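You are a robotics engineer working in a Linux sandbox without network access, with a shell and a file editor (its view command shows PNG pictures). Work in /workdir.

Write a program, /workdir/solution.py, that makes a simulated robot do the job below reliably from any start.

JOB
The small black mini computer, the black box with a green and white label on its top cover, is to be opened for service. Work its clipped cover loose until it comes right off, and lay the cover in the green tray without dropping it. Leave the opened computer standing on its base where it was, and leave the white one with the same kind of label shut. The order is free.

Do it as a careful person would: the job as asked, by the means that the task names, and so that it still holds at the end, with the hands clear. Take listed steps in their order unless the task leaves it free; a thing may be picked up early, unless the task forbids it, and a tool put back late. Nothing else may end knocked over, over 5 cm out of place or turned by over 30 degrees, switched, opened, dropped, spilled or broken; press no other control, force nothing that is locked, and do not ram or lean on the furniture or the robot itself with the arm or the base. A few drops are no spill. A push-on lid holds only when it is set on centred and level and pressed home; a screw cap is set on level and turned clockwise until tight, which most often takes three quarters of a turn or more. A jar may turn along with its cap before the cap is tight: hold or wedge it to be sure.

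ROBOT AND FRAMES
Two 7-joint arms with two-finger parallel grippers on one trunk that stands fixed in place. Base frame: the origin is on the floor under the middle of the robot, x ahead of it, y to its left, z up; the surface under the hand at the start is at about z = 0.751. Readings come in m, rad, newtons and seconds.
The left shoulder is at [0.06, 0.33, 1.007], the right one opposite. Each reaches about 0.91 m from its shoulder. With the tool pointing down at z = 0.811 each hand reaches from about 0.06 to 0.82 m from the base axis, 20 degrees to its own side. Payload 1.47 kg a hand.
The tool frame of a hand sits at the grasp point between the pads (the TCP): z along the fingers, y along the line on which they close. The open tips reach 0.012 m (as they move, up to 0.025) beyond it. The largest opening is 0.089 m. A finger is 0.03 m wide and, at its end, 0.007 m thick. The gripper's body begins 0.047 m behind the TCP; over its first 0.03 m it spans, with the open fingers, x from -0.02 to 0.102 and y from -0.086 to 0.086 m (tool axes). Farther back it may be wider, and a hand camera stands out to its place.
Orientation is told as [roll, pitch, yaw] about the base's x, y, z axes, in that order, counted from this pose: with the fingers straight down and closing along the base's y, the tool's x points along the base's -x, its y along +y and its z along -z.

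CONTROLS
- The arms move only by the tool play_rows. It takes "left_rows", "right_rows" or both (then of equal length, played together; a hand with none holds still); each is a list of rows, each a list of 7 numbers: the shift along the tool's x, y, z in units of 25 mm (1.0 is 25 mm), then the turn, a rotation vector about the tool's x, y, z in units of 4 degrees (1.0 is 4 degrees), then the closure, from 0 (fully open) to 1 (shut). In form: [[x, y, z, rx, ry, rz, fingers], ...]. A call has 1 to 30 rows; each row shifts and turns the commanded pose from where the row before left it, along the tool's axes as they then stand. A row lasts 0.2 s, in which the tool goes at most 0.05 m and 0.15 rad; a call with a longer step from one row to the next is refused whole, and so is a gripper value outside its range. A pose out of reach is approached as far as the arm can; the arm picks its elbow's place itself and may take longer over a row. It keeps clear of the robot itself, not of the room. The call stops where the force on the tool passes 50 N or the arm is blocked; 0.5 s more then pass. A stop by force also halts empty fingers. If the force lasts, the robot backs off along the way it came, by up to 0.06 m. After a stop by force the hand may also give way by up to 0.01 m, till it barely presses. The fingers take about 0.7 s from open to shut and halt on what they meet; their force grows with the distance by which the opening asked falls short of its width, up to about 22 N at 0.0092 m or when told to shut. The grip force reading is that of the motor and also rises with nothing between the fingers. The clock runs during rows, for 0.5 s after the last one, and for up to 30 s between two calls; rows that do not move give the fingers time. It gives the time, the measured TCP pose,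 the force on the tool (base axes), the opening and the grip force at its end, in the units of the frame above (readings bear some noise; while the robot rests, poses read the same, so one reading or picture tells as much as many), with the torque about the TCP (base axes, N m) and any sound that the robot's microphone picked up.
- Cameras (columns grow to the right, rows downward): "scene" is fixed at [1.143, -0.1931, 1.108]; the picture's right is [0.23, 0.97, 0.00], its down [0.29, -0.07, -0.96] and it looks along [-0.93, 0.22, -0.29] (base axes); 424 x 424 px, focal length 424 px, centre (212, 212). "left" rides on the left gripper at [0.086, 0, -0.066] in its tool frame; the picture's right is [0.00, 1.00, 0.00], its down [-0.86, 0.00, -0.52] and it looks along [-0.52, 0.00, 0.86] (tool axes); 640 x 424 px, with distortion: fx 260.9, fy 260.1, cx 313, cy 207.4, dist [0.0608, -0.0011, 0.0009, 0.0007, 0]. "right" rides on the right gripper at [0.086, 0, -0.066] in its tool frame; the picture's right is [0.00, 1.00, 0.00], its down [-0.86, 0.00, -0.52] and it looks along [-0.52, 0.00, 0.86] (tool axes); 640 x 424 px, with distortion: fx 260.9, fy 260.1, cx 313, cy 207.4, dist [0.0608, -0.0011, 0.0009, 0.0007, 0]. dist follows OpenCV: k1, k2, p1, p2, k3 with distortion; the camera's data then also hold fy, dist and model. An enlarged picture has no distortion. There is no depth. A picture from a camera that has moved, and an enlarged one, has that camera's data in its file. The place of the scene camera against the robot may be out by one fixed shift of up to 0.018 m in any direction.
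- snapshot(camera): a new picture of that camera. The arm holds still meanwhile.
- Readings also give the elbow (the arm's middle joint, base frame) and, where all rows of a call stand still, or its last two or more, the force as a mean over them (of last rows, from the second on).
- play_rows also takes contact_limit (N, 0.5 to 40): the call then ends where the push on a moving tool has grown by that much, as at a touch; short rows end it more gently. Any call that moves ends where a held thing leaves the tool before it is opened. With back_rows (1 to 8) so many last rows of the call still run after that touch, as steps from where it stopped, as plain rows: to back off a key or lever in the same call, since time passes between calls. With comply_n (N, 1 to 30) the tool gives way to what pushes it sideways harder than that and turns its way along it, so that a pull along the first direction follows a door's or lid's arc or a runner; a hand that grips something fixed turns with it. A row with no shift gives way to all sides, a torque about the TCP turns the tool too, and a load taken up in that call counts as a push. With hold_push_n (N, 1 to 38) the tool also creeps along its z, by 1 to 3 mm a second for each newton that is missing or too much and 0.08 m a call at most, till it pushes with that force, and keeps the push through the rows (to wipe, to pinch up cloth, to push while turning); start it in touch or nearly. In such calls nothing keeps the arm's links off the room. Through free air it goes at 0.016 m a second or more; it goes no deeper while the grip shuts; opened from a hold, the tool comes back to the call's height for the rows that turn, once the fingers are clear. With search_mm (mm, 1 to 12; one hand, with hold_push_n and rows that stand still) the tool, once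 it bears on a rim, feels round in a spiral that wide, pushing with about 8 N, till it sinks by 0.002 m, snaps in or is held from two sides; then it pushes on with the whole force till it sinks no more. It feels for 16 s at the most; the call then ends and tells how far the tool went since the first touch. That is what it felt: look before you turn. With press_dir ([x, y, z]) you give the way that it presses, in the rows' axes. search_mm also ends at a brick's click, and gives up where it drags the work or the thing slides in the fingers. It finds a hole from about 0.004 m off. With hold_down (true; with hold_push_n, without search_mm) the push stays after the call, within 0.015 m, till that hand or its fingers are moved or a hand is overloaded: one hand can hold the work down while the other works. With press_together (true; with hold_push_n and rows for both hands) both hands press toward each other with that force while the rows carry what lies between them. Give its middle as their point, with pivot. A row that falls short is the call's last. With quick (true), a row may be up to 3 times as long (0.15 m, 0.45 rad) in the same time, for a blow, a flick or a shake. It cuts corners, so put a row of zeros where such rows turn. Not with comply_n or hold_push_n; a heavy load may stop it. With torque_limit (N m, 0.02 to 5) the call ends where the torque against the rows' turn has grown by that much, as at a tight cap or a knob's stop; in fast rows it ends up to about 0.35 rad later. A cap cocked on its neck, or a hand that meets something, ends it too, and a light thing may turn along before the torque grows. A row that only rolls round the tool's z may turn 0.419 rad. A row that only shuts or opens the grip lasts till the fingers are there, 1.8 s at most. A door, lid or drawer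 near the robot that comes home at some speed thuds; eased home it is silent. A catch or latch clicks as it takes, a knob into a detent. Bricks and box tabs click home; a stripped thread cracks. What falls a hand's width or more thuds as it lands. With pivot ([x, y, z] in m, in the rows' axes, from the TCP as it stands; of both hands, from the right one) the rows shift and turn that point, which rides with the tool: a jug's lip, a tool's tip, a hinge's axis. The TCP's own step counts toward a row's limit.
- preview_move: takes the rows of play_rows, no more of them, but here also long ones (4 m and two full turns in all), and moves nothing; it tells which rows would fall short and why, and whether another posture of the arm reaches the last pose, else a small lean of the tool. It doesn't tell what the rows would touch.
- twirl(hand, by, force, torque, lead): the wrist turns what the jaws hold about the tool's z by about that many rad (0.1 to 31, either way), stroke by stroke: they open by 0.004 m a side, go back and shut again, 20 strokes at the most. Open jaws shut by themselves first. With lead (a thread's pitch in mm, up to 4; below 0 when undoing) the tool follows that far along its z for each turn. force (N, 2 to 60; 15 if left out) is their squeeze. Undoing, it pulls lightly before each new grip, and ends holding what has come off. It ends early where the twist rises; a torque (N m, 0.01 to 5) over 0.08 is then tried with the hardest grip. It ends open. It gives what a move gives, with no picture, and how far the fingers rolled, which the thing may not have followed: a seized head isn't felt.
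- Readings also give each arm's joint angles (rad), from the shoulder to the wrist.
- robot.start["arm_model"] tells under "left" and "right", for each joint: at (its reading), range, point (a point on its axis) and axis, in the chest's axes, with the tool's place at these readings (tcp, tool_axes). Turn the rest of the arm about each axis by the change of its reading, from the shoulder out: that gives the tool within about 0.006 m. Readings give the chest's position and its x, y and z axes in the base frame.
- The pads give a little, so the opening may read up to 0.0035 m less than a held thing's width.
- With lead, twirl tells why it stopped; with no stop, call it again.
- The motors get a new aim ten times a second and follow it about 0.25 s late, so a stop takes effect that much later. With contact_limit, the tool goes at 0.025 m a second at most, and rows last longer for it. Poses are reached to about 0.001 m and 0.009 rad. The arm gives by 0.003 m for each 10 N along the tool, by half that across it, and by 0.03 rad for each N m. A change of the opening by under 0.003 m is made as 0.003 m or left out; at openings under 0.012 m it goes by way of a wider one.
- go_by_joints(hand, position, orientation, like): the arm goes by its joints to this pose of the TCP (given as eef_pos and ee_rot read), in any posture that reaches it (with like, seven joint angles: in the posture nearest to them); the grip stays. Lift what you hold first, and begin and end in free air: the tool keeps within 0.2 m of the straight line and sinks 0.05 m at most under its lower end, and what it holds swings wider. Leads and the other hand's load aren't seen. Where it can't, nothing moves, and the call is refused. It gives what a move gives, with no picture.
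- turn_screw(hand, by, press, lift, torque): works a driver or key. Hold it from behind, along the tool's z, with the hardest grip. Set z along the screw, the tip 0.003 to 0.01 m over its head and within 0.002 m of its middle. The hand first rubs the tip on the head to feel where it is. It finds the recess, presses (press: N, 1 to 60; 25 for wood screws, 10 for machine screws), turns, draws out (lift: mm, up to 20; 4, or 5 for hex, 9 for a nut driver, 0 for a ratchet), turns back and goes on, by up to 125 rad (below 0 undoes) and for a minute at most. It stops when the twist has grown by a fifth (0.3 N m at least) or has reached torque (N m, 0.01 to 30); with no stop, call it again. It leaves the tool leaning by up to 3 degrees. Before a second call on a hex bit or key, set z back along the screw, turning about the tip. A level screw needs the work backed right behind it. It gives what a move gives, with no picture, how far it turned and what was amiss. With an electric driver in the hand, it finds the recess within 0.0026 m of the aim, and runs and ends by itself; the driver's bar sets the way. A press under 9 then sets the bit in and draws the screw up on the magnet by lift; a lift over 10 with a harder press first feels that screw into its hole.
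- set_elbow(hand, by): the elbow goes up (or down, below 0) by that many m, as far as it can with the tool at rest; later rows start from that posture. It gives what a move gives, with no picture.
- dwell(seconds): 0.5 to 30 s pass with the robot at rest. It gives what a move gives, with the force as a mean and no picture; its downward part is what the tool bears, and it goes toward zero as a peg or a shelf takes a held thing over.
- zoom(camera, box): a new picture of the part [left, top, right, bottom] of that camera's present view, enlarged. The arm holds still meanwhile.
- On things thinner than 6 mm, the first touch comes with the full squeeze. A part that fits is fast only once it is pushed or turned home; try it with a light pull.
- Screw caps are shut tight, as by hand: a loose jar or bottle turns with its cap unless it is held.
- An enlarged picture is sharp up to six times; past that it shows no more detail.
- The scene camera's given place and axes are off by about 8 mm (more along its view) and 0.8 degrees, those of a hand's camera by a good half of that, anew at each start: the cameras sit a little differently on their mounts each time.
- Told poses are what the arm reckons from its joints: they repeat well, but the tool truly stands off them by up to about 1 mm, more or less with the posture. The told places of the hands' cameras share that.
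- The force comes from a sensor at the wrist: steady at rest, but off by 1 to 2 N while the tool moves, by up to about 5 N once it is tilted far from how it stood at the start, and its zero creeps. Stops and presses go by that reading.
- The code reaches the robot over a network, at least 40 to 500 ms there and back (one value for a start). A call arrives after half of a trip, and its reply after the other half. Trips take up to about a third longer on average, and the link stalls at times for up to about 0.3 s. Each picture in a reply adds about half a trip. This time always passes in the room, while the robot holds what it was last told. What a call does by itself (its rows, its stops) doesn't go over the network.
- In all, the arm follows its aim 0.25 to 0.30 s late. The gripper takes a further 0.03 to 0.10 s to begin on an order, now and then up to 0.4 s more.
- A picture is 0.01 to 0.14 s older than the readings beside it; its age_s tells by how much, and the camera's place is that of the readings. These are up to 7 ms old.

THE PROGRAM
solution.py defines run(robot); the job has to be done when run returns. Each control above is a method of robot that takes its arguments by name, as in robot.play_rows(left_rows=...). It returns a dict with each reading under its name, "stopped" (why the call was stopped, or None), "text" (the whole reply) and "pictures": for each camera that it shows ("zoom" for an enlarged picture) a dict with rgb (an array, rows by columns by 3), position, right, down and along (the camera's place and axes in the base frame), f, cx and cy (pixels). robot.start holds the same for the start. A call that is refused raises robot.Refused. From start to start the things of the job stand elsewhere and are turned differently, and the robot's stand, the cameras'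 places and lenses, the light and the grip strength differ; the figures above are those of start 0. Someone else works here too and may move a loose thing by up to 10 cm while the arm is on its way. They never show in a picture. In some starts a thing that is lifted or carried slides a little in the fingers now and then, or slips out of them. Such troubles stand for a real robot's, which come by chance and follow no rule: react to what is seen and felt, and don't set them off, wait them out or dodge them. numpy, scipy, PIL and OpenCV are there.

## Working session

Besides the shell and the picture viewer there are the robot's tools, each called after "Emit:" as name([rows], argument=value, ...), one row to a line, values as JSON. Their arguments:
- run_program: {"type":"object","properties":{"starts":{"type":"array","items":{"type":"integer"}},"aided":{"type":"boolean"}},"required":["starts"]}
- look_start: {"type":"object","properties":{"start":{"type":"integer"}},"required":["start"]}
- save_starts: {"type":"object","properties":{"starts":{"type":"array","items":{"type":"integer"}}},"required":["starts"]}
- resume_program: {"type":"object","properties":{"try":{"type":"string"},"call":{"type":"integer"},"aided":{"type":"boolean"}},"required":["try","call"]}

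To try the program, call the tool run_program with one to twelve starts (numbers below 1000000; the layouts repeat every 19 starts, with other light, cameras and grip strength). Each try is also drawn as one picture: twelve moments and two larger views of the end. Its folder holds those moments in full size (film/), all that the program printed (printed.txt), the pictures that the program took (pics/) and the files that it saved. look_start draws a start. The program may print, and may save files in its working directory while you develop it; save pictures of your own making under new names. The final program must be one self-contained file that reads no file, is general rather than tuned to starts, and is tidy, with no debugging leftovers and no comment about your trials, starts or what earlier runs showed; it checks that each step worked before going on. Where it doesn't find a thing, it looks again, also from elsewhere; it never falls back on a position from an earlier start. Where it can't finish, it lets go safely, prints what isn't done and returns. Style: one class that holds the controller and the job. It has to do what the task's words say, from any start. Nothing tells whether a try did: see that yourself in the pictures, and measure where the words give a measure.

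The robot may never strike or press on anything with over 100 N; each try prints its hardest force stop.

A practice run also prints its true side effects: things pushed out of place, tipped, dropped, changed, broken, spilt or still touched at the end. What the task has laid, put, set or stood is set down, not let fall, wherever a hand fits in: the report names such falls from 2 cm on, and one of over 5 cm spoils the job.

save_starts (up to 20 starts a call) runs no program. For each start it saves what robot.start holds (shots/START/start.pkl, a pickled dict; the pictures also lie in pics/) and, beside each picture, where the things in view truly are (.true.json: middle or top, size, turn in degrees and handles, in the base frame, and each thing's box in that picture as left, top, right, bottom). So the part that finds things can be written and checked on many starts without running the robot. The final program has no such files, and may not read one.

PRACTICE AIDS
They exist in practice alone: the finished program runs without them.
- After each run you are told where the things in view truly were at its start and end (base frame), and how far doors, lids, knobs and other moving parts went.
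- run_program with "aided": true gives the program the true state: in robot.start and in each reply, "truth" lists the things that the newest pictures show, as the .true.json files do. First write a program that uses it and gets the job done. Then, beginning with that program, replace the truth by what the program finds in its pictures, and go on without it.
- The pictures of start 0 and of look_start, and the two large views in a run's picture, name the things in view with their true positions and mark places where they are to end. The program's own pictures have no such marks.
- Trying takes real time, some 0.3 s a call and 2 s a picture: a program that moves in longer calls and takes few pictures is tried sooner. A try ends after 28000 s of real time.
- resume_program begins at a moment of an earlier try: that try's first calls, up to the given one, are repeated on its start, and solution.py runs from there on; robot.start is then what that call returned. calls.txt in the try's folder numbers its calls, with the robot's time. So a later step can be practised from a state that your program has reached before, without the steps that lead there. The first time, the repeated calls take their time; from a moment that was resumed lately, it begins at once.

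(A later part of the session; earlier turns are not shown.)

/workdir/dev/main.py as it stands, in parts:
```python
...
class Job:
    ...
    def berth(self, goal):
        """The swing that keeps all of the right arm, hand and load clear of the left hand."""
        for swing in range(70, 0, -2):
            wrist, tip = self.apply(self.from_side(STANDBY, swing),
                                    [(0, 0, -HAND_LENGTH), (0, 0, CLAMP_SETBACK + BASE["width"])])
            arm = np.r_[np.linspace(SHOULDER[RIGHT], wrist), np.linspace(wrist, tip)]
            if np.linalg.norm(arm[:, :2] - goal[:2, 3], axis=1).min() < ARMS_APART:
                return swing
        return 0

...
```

Emit:
run_program(starts=[36,39,51,53,54,57])

```text
start 36: the program ran to its end; ended at 172 s after 94 calls; force stops 0; side effects: none; picture: runs/025_start36/film.png
truly, at the start (base frame, m): black mini computer middle [0.632, 0.12, 0.762], turned 0.0 degrees; black computer lid middle [0.632, 0.12, 0.774], turned 0.0 degrees; green dice tray top [0.501, -0.224, 0.753], turned 169.0 degrees; water can cap middle [0.472, 0.351, 0.926], turned 21.0 degrees; water can middle [0.472, 0.351, 0.841], turned 21.0 degrees; green dice tray middle [0.501, -0.224, 0.765], turned 79.0 degrees; small heat-tinted plate middle [0.527, 0.176, 0.753], turned -30.0 degrees; blued backup plate middle [0.544, 0.216, 0.753], turned 8.0 degrees; bare miner board fan middle [0.593, 0.213, 0.779], turned to 0.0 degrees (shut 0.0, open 360.0); green stick miner middle [0.554, 0.111, 0.759], turned 0.0 degrees; square blank backup plate middle [0.542, 0.256, 0.753], turned 8.0 degrees; bare miner board middle [0.614, 0.213, 0.769], turned 13.0 degrees; red server memory card middle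 [0.538, 0.025, 0.755], turned -87.0 degrees; white computer lid middle [0.58, 0.027, 0.774], turned 3.0 degrees; bench dust brush middle [0.615, -0.25, 0.766], turned 90.0 degrees; white mini computer middle [0.58, 0.027, 0.762], turned 3.0 degrees
truly, at the end (base frame, m): black mini computer middle [0.631, 0.12, 0.762], turned 0.0 degrees; black computer lid middle [0.5, -0.224, 0.757], turned -52.0 degrees; green dice tray top [0.501, -0.224, 0.753], turned 169.0 degrees; bench dust brush middle [0.615, -0.25, 0.766], turned 90.0 degrees; spare backup plate middle [0.686, -0.209, 0.755], turned 0.0 degrees; yellow washer tray middle [0.71, -0.3, 0.757], turned 0.0 degrees; spare backup plate middle [0.734, -0.209, 0.755], turned 2.0 degrees; grey plate tray middle [0.71, -0.185, 0.757], turned 0.0 degrees; spare washer middle [0.741, -0.284, 0.754], turned 85.0 degrees; spare backup plate middle [0.686, -0.161, 0.755], turned 4.0 degrees; automatic centre punch middle [0.817, -0.245, 0.758], turned 0.0 degrees; green dice tray middle [0.501, -0.224, 0.765], turned 79.0 degrees; steel punching block middle [0.82, -0.17, 0.761], turned 0.0 degrees; water can middle [0.472, 0.351, 0.841], turned 21.0 degrees; centre punch tip middle [0.877, -0.245, 0.758], slid to -0.0 (shut 0.0, open 0.012); bare miner board fan middle [0.593, 0.213, 0.779], turned to 0.0 degrees (shut 0.0, open 360.0)
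truly, parts that move: bare miner board fan turns from 0 (shut) to 360 (open) degrees: 0 at the start, 0 to 0 on the way, 0 at the end; cased miner fan turns from 0 (shut) to 360 (open) degrees: 0 at the start, 0 to 0 on the way, 0 at the end; miner board reset button slides from 0 (shut) to 0 (open) mm: -0 at the start, -0 to -0 on the way, -0 at the end; miner board page button slides from 0 (shut) to 0 (open) mm: -0 at the start, -0 to -0 on the way, -0 at the end; node power button slides from 0 (shut) to 1 (open) mm: -0 at the start, -0 to -0 on the way, -0 at the end; centre punch tip slides from 0 (shut) to 12 (open) mm: -0 at the start, -0 to -0 on the way, -0 at the end
Done: take the cover off
Done: lay the cover in the tray
Done: set the opened computer back
Done: clear the hands

start 39: the program ran to its end; ended at 181 s after 95 calls; force stops 0; side effects: none; picture: runs/025_start39/film.png
truly, at the start (base frame, m): black mini computer middle [0.633, 0.169, 0.762], turned 0.0 degrees; black computer lid middle [0.633, 0.169, 0.774], turned 0.0 degrees; green dice tray top [0.476, -0.23, 0.753], turned 32.0 degrees; water can cap middle [0.473, 0.401, 0.926], turned 21.0 degrees; green dice tray middle [0.476, -0.23, 0.765], turned -58.0 degrees; water can middle [0.473, 0.401, 0.841], turned 21.0 degrees; small heat-tinted plate middle [0.527, 0.226, 0.753], turned -30.0 degrees; green stick miner middle [0.554, 0.161, 0.759], turned 0.0 degrees; blued backup plate middle [0.544, 0.265, 0.753], turned 8.0 degrees; bench dust brush middle [0.615, -0.2, 0.766], turned 90.0 degrees; bare miner board fan middle [0.593, 0.263, 0.779], turned to 0.0 degrees (shut 0.0, open 360.0); square blank backup plate middle [0.542, 0.306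, 0.753], turned 8.0 degrees; red server memory card middle [0.538, 0.074, 0.755], turned -87.0 degrees; white computer lid middle [0.58, 0.077, 0.774], turned 3.0 degrees; bare miner board middle [0.614, 0.263, 0.769], turned 13.0 degrees; white mini computer middle [0.58, 0.077, 0.762], turned 3.0 degrees
truly, at the end (base frame, m): black mini computer middle [0.631, 0.169, 0.762], turned 0.0 degrees; black computer lid middle [0.475, -0.229, 0.757], turned -54.0 degrees; green dice tray top [0.476, -0.23, 0.753], turned 32.0 degrees; bench dust brush middle [0.615, -0.2, 0.766], turned 90.0 degrees; spare backup plate middle [0.686, -0.159, 0.755], turned 0.0 degrees; yellow washer tray middle [0.71, -0.25, 0.757], turned 0.0 degrees; spare backup plate middle [0.734, -0.159, 0.755], turned 2.0 degrees; grey plate tray middle [0.71, -0.135, 0.757], turned 0.0 degrees; spare backup plate middle [0.686, -0.111, 0.755], turned 4.0 degrees; automatic centre punch middle [0.817, -0.195, 0.758], turned 0.0 degrees; steel punching block middle [0.82, -0.12, 0.761], turned 0.0 degrees; centre punch tip middle [0.877, -0.195, 0.758], slid to -0.0 (shut 0.0, open 0.012); green dice tray middle [0.476, -0.23, 0.765], turned -58.0 degrees; bare miner board fan middle [0.593, 0.263, 0.779], turned to 0.0 degrees (shut 0.0, open 360.0); water can middle [0.473, 0.401, 0.841], turned 21.0 degrees; small heat-tinted plate middle [0.527, 0.226, 0.753], turned -30.0 degrees
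truly, parts that move: bare miner board fan turns from 0 (shut) to 360 (open) degrees: 0 at the start, 0 to 0 on the way, 0 at the end; cased miner fan turns from 0 (shut) to 360 (open) degrees: 0 at the start, 0 to 0 on the way, 0 at the end; miner board reset button slides from 0 (shut) to 0 (open) mm: -0 at the start, -0 to -0 on the way, -0 at the end; miner board page button slides from 0 (shut) to 0 (open) mm: -0 at the start, -0 to -0 on the way, -0 at the end; node power button slides from 0 (shut) to 1 (open) mm: -0 at the start, -0 to -0 on the way, -0 at the end; centre punch tip slides from 0 (shut) to 12 (open) mm: -0 at the start, -0 to -0 on the way, -0 at the end
Done: take the cover off
Done: lay the cover in the tray
Done: set the opened computer back
Done: clear the hands

start 51: the program ran to its end; ended at 153 s after 92 calls; force stops 0; side effects: none; picture: runs/025_start51/film.png
truly, at the start (base frame, m): black mini computer middle [0.682, 0.17, 0.762], turned 0.0 degrees; black computer lid middle [0.682, 0.17, 0.774], turned 0.0 degrees; green dice tray top [0.521, -0.159, 0.753], turned 164.0 degrees; water can cap middle [0.522, 0.401, 0.926], turned 21.0 degrees; water can middle [0.522, 0.401, 0.841], turned 21.0 degrees; green dice tray middle [0.521, -0.159, 0.765], turned 74.0 degrees; small heat-tinted plate middle [0.577, 0.226, 0.753], turned -30.0 degrees; blued backup plate middle [0.594, 0.266, 0.753], turned 8.0 degrees; square blank backup plate middle [0.592, 0.306, 0.753], turned 8.0 degrees; bench dust brush middle [0.665, -0.2, 0.766], turned 90.0 degrees; bare miner board fan middle [0.643, 0.263, 0.779], turned to 0.0 degrees (shut 0.0, open 360.0); green stick miner middle [0.604, 0.161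, 0.759], turned 0.0 degrees; bare miner board middle [0.664, 0.264, 0.769], turned 13.0 degrees; white computer lid middle [0.63, 0.077, 0.774], turned 3.0 degrees; white chip card middle [0.638, 0.352, 0.751], turned 9.0 degrees; white mini computer middle [0.63, 0.077, 0.762], turned 3.0 degrees
truly, at the end (base frame, m): black mini computer middle [0.682, 0.169, 0.762], turned 0.0 degrees; black computer lid middle [0.52, -0.161, 0.757], turned -47.0 degrees; green dice tray top [0.521, -0.159, 0.753], turned 164.0 degrees; bench dust brush middle [0.665, -0.2, 0.766], turned 90.0 degrees; yellow washer tray middle [0.76, -0.25, 0.757], turned 0.0 degrees; spare washer middle [0.729, -0.266, 0.754], turned 0.0 degrees; spare washer middle [0.76, -0.266, 0.754], turned 17.0 degrees; spare backup plate middle [0.736, -0.159, 0.755], turned 0.0 degrees; spare washer middle [0.791, -0.234, 0.754], turned 85.0 degrees; spare washer middle [0.791, -0.266, 0.754], turned 34.0 degrees; spare backup plate middle [0.784, -0.159, 0.755], turned 2.0 degrees; grey plate tray middle [0.76, -0.135, 0.757], turned 0.0 degrees; spare backup plate middle [0.736, -0.111, 0.755], turned 4.0 degrees; automatic centre punch middle [0.867, -0.195, 0.758], turned 0.0 degrees; water can cap middle [0.522, 0.401, 0.926], turned 21.0 degrees; steel punching block middle [0.87, -0.12, 0.761], turned 0.0 degrees
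truly, parts that move: bare miner board fan turns from 0 (shut) to 360 (open) degrees: 0 at the start, 0 to 0 on the way, 0 at the end; cased miner fan turns from 0 (shut) to 360 (open) degrees: 0 at the start, 0 to 0 on the way, 0 at the end; miner board reset button slides from 0 (shut) to 0 (open) mm: -0 at the start, -0 to -0 on the way, -0 at the end; miner board page button slides from 0 (shut) to 0 (open) mm: -0 at the start, -0 to -0 on the way, -0 at the end; node power button slides from 0 (shut) to 1 (open) mm: -0 at the start, -0 to -0 on the way, -0 at the end
Done: take the cover off
Done: lay the cover in the tray
Done: set the opened computer back
Done: clear the hands

start 53: the program ran to its end; ended at 155 s after 94 calls; force stops 0; side effects: none; picture: runs/025_start53/film.png
truly, at the start (base frame, m): black mini computer middle [0.583, 0.219, 0.762], turned 0.0 degrees; black computer lid middle [0.583, 0.219, 0.774], turned 0.0 degrees; green dice tray top [0.413, -0.11, 0.753], turned -5.0 degrees; green dice tray middle [0.413, -0.11, 0.765], turned -95.0 degrees; bench dust brush middle [0.565, -0.15, 0.766], turned 90.0 degrees; water can cap middle [0.423, 0.451, 0.926], turned 21.0 degrees; node power button middle [0.604, 0.058, 0.771], slid to -0.0 (shut 0.0, open 0.001); spare backup plate middle [0.636, -0.061, 0.755], turned 4.0 degrees; white computer lid middle [0.53, 0.127, 0.774], turned 3.0 degrees; spare backup plate middle [0.636, -0.109, 0.755], turned 0.0 degrees; red server memory card middle [0.488, 0.124, 0.755], turned -87.0 degrees; white mini computer middle [0.53, 0.127, 0.762], turned 3.0 degrees; grey plate tray middle [0.66, -0.085, 0.757], turned 0.0 degrees; spare washer middle [0.629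, -0.184, 0.754], turned 51.0 degrees; water can middle [0.423, 0.451, 0.841], turned 21.0 degrees; spare backup plate middle [0.684, -0.109, 0.755], turned 2.0 degrees
truly, at the end (base frame, m): black mini computer middle [0.581, 0.219, 0.762], turned 0.0 degrees; black computer lid middle [0.415, -0.111, 0.757], turned -51.0 degrees; green dice tray top [0.413, -0.11, 0.753], turned -5.0 degrees; spare backup plate middle [0.684, -0.109, 0.755], turned 2.0 degrees; spare backup plate middle [0.636, -0.109, 0.755], turned 0.0 degrees; yellow washer tray middle [0.66, -0.2, 0.757], turned 0.0 degrees; spare washer middle [0.629, -0.184, 0.754], turned 51.0 degrees; grey plate tray middle [0.66, -0.085, 0.757], turned 0.0 degrees; automatic centre punch middle [0.767, -0.145, 0.758], turned 0.0 degrees; bench dust brush middle [0.565, -0.15, 0.766], turned 90.0 degrees; spare backup plate middle [0.636, -0.061, 0.755], turned 4.0 degrees; steel punching block middle [0.77, -0.07, 0.761], turned 0.0 degrees; centre punch tip middle [0.827, -0.145, 0.758], slid to -0.0 (shut 0.0, open 0.012); white computer lid middle [0.53, 0.127, 0.774], turned 3.0 degrees; green stick miner middle [0.504, 0.211, 0.759], turned 0.0 degrees; bare miner board fan middle [0.543, 0.313, 0.779], turned to 0.0 degrees (shut 0.0, open 360.0)
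truly, parts that move: node power button slides from 0 (shut) to 1 (open) mm: -0 at the start, -0 to -0 on the way, -0 at the end; bare miner board fan turns from 0 (shut) to 360 (open) degrees: 0 at the start, 0 to 0 on the way, 0 at the end; cased miner fan turns from 0 (shut) to 360 (open) degrees: 0 at the start, 0 to 0 on the way, 0 at the end; miner board reset button slides from 0 (shut) to 0 (open) mm: -0 at the start, -0 to -0 on the way, -0 at the end; miner board page button slides from 0 (shut) to 0 (open) mm: -0 at the start, -0 to -0 on the way, -0 at the end; centre punch tip slides from 0 (shut) to 12 (open) mm: -0 at the start, -0 to -0 on the way, -0 at the end
Done: take the cover off
Done: lay the cover in the tray
Done: set the opened computer back
Done: clear the hands

start 54: the program ran to its end; ended at 175 s after 96 calls; force stops 0; side effects: none; picture: runs/025_start54/film.png
truly, at the start (base frame, m): black mini computer middle [0.682, 0.17, 0.762], turned 0.0 degrees; black computer lid middle [0.682, 0.17, 0.774], turned 0.0 degrees; green dice tray top [0.534, -0.242, 0.753], turned 55.0 degrees; water can cap middle [0.522, 0.401, 0.926], turned 21.0 degrees; small heat-tinted plate middle [0.577, 0.226, 0.753], turned -30.0 degrees; water can middle [0.522, 0.401, 0.841], turned 21.0 degrees; green stick miner middle [0.604, 0.161, 0.759], turned 0.0 degrees; blued backup plate middle [0.594, 0.266, 0.753], turned 8.0 degrees; bare miner board fan middle [0.643, 0.263, 0.779], turned to 0.0 degrees (shut 0.0, open 360.0); square blank backup plate middle [0.592, 0.306, 0.753], turned 8.0 degrees; black server memory card middle [0.64, 0.17, 0.755], turned -90.0 degrees; red server memory card middle [0.588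, 0.075, 0.755], turned -87.0 degrees; bare miner board middle [0.664, 0.264, 0.769], turned 13.0 degrees; white computer lid middle [0.63, 0.077, 0.774], turned 3.0 degrees; white mini computer middle [0.63, 0.077, 0.762], turned 3.0 degrees; white chip card middle [0.638, 0.352, 0.751], turned 9.0 degrees
truly, at the end (base frame, m): black mini computer middle [0.682, 0.169, 0.762], turned 0.0 degrees; black computer lid middle [0.536, -0.243, 0.757], turned -51.0 degrees; green dice tray top [0.534, -0.242, 0.753], turned 55.0 degrees; bench dust brush middle [0.665, -0.2, 0.766], turned 90.0 degrees; spare washer middle [0.729, -0.234, 0.754], turned 51.0 degrees; spare washer middle [0.76, -0.234, 0.754], turned 68.0 degrees; yellow washer tray middle [0.76, -0.25, 0.757], turned 0.0 degrees; spare washer middle [0.729, -0.266, 0.754], turned 0.0 degrees; spare washer middle [0.76, -0.266, 0.754], turned 17.0 degrees; spare backup plate middle [0.736, -0.159, 0.755], turned 0.0 degrees; spare washer middle [0.791, -0.234, 0.754], turned 85.0 degrees; spare washer middle [0.791, -0.266, 0.754], turned 34.0 degrees; spare backup plate middle [0.784, -0.159, 0.755], turned 2.0 degrees; grey plate tray middle [0.76, -0.135, 0.757], turned 0.0 degrees; spare backup plate middle [0.736, -0.111, 0.755], turned 4.0 degrees; automatic centre punch middle [0.867, -0.195, 0.758], turned 0.0 degrees
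truly, parts that move: bare miner board fan turns from 0 (shut) to 360 (open) degrees: 0 at the start, 0 to 0 on the way, 0 at the end; cased miner fan turns from 0 (shut) to 360 (open) degrees: 0 at the start, 0 to 0 on the way, 0 at the end; miner board reset button slides from 0 (shut) to 0 (open) mm: -0 at the start, -0 to -0 on the way, -0 at the end; miner board page button slides from 0 (shut) to 0 (open) mm: -0 at the start, -0 to -0 on the way, -0 at the end; node power button slides from 0 (shut) to 1 (open) mm: -0 at the start, -0 to -0 on the way, -0 at the end
Done: take the cover off
Done: lay the cover in the tray
Done: set the opened computer back
Done: clear the hands

start 57: the program ran to its end; ended at 176 s after 94 calls; force stops 0; side effects: none; picture: runs/025_start57/film.png
truly, at the start (base frame, m): black mini computer middle [0.582, 0.17, 0.762], turned 0.0 degrees; black computer lid middle [0.582, 0.17, 0.774], turned 0.0 degrees; green dice tray top [0.425, -0.242, 0.753], turned 102.0 degrees; cased miner fan middle [0.639, 0.306, 0.784], turned to 0.0 degrees (shut 0.0, open 360.0); bare miner board fan middle [0.543, 0.263, 0.779], turned to 0.0 degrees (shut 0.0, open 360.0); water can cap middle [0.422, 0.401, 0.926], turned 21.0 degrees; bench dust brush middle [0.565, -0.2, 0.766], turned 90.0 degrees; bare miner board middle [0.564, 0.263, 0.769], turned 13.0 degrees; cased miner middle [0.66, 0.312, 0.772], turned 15.0 degrees; spare washer middle [0.629, -0.234, 0.754], turned 51.0 degrees; spare backup plate middle [0.636, -0.159, 0.755], turned 0.0 degrees; white chip card middle [0.538, 0.352, 0.751], turned 9.0 degrees; spare washer middle [0.629, -0.266, 0.754], turned 0.0 degrees; square blank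 backup plate middle [0.492, 0.306, 0.753], turned 8.0 degrees; spare washer middle [0.66, -0.234, 0.754], turned 68.0 degrees; blued backup plate middle [0.494, 0.266, 0.753], turned 8.0 degrees
truly, at the end (base frame, m): black mini computer middle [0.581, 0.17, 0.762], turned 0.0 degrees; black computer lid middle [0.423, -0.242, 0.757], turned -57.0 degrees; green dice tray top [0.426, -0.243, 0.753], turned 102.0 degrees; spare backup plate middle [0.636, -0.159, 0.755], turned 0.0 degrees; spare backup plate middle [0.684, -0.159, 0.755], turned 2.0 degrees; bench dust brush middle [0.565, -0.2, 0.766], turned 90.0 degrees; spare washer middle [0.66, -0.234, 0.754], turned 68.0 degrees; spare washer middle [0.629, -0.234, 0.754], turned 51.0 degrees; grey plate tray middle [0.66, -0.135, 0.757], turned 0.0 degrees; spare washer middle [0.691, -0.234, 0.754], turned 85.0 degrees; yellow washer tray middle [0.66, -0.25, 0.757], turned 0.0 degrees; spare backup plate middle [0.636, -0.111, 0.755], turned 4.0 degrees; spare washer middle [0.66, -0.266, 0.754], turned 17.0 degrees; spare washer middle [0.629, -0.266, 0.754], turned 0.0 degrees; spare washer middle [0.691, -0.266, 0.754], turned 34.0 degrees; automatic centre punch middle [0.767, -0.195, 0.758], turned 0.0 degrees
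truly, parts that move: cased miner fan turns from 0 (shut) to 360 (open) degrees: 0 at the start, 0 to 0 on the way, 0 at the end; bare miner board fan turns from 0 (shut) to 360 (open) degrees: 0 at the start, 0 to 0 on the way, 0 at the end; node power button slides from 0 (shut) to 1 (open) mm: -0 at the start, -0 to -0 on the way, -0 at the end; miner board reset button slides from 0 (shut) to 0 (open) mm: -0 at the start, -0 to -0 on the way, -0 at the end; miner board page button slides from 0 (shut) to 0 (open) mm: -0 at the start, -0 to -0 on the way, -0 at the end; centre punch tip slides from 0 (shut) to 12 (open) mm: -0 at the start, -0 to -0 on the way, -0 at the end
Done: take the cover off
Done: lay the cover in the tray
Done: set the opened computer back
Done: clear the hands
```

```bash
cd /workdir && for d in runs/025_*; do echo $d; grep -h "swing_right\|TOUCH\|!!" $d/log.txt | cut -c1-130; done
```

```text
runs/025_start36
  play left list14 t=38 <0.6328 0.1194 0.8031 h0.1 t0.2> w 0.0 0.0888 F [-0.1, 0.4, 1.0] TOUCH
 > swing_right 25.1887
  > swing_right 0
   > swing_right 38
  play left list17 t=110 <0.4990 -0.2236 0.7748 h-51.6 t2.7> w 0.064 0.0624 F [0.5, 0.8, 0.8] TOUCH
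    > swing_right 42
  > swing_right 0
 > swing_right 25
  play left list12 t=159 <0.6488 0.1193 0.7828 h-0.2 t0.5> w 0.0624 0.0884 F [-0.2, 0.4, 0.9] TOUCH
runs/025_start39
  play left list14 t=37 <0.6326 0.1694 0.8028 h0.0 t0.2> w 0.0 0.0888 F [-0.3, 0.0, 0.5] TOUCH
 > swing_right 25.1811
  > swing_right 0
   > swing_right 40
  play left list17 t=115 <0.4752 -0.2282 0.7740 h-53.4 t1.1> w 0.064 0.0624 F [0.0, 0.3, 0.6] TOUCH
    > swing_right 44
  > swing_right 0
 > swing_right 25
  play left list12 t=169 <0.6491 0.1692 0.7814 h-0.0 t0.3> w 0.0624 0.0883 F [-0.4, 0.0, 0.3] TOUCH
runs/025_start51
  play left list14 t=32 <0.6821 0.1695 0.8023 h0.0 t0.1> w 0.0 0.0888 F [-0.2, -0.3, 0.7] TOUCH
 > swing_right 25
  > swing_right 0
   > swing_right 30
  play left list17 t=96 <0.5203 -0.1592 0.7733 h-46.9 t0.2> w 0.064 0.0624 F [-0.2, -0.2, 0.8] TOUCH
    > swing_right 34
  > swing_right 0
 > swing_right 25
  play left list12 t=142 <0.6999 0.1696 0.7824 h0.4 t0.2> w 0.0624 0.0884 F [-0.2, -0.3, 0.3] TOUCH
runs/025_start53
  play left list14 t=35 <0.5832 0.2188 0.8034 h0.2 t0.2> w 0.0 0.0889 F [0.1, 0.2, 0.6] TOUCH
 > swing_right 25.0466
  > swing_right 0
   > swing_right 26
  play left list16 t=100 <0.4158 -0.1118 0.7745 h-50.8 t0.2> w 0.064 0.0623 F [-0.2, -0.2, 0.6] TOUCH
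    > swing_right 30
  > swing_right 0
 > swing_right 25
  play left list12 t=145 <0.5994 0.2189 0.7827 h0.3 t0.1> w 0.0626 0.0886 F [0.0, -0.2, 0.1] TOUCH
runs/025_start54
  play left list14 t=38 <0.6827 0.1693 0.8026 h-0.2 t0.2> w 0.0 0.0888 F [0.2, 0.0, 0.7] TOUCH
 > swing_right 25
  > swing_right 0
   > swing_right 38
  play left list17 t=112 <0.5330 -0.2405 0.7782 h-50.2 t10.7> w 0.064 0.0624 F [0.3, 0.3, 0.0] TOUCH
    > swing_right 42
  > swing_right 0
 > swing_right 25
  play left list12 t=163 <0.7023 0.1696 0.7819 h0.1 t0.2> w 0.0624 0.0883 F [0.1, 0.0, 0.4] TOUCH
runs/025_start57
  play left list14 t=36 <0.5831 0.1698 0.8017 h-0.6 t0.1> w 0.0 0.0887 F [0.2, 0.1, 0.2] TOUCH
 > swing_right 25
  > swing_right 0
   > swing_right 44
  play left list17 t=111 <0.4229 -0.2418 0.7728 h-57.7 t0.4> w 0.064 0.0623 F [0.5, -0.1, 0.2] TOUCH
    > swing_right 50
  > swing_right 0
 > swing_right 25
  play left list12 t=164 <0.5994 0.1701 0.7813 h-0.4 t0.5> w 0.0623 0.0883 F [0.0, 0.4, 0.2] TOUCH
```

```bash
cd /workdir && python - <<'E'
from PIL import Image
import re
W=Image.new('RGB',(1920,848))
for k,s in enumerate((36,39,51,53,54,57)):
    L=open(f'runs/025_start{s}/log.txt').read()
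    part=L[L.index('> set_down'):]
    n=re.findall(r'look left (\d+)',part)[1]
    W.paste(Image.open(f'runs/025_start{s}/look{int(n):02d}.png'),(640*(k%3),424*(k//3)))
W.resize((1440,636)).save('/tmp/v.png')
E
```

```text
(no output)
```

View /tmp/v.png

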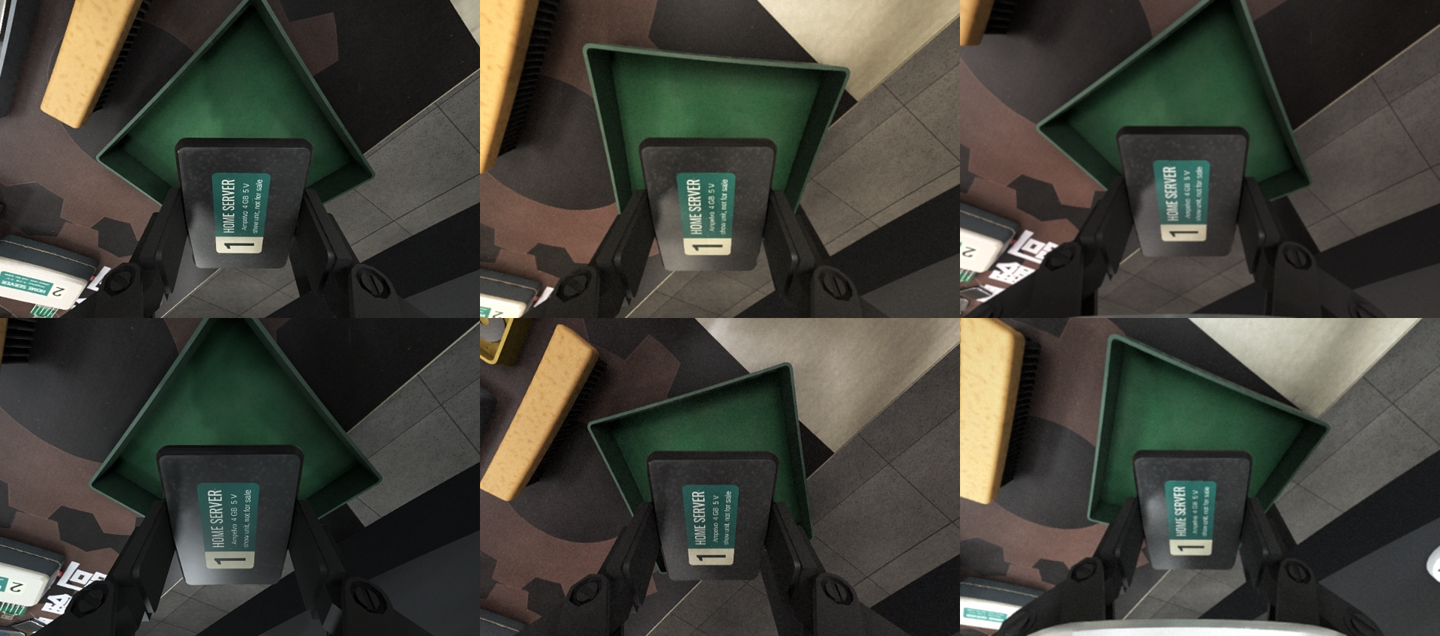

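```bash
cd /workdir && sed -i 's/CLAMP_SETBACK + BASE\["width"\])\])/CLAMP_SETBACK + HALF_LENGTH)])/' dev/main.py && grep -n "def berth" -A 10 dev/main.py && python dev/t9.py | grep -o "sw [0-9]*\|cam-hand [0-9.]*" | paste - - | sort -k4 | head -4 && cp dev/main.py solution.py && python -m py_compile solution.py && md5sum solution.py && grep -c "open(\|pickle\|truth\|imwrite" solution.py; python -m pyflakes solution.py 2>&1 | head -3
```

```text
443:    def berth(self, goal):
444-        """The swing that keeps all of the right arm, hand and load clear of the left hand."""
445-        for swing in range(70, 0, -2):
446-            wrist, tip = self.apply(self.from_side(STANDBY, swing),
447-                                    [(0, 0, -HAND_LENGTH), (0, 0, CLAMP_SETBACK + HALF_LENGTH)])
448-            arm = np.r_[np.linspace(SHOULDER[RIGHT], wrist), np.linspace(wrist, tip)]
449-            if np.linalg.norm(arm[:, :2] - goal[:2, 3], axis=1).min() < ARMS_APART:
450-                return swing
451-        return 0
452-
453-    def travel(self, goal, height):
sw 30	cam-hand 0.112
sw 38	cam-hand 0.115
sw 30	cam-hand 0.116
sw 30	cam-hand 0.117
b14389da3d0b3d3abfdd9cf8c1cb31d8  solution.py
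0
python3.13: No module named pyflakes
```

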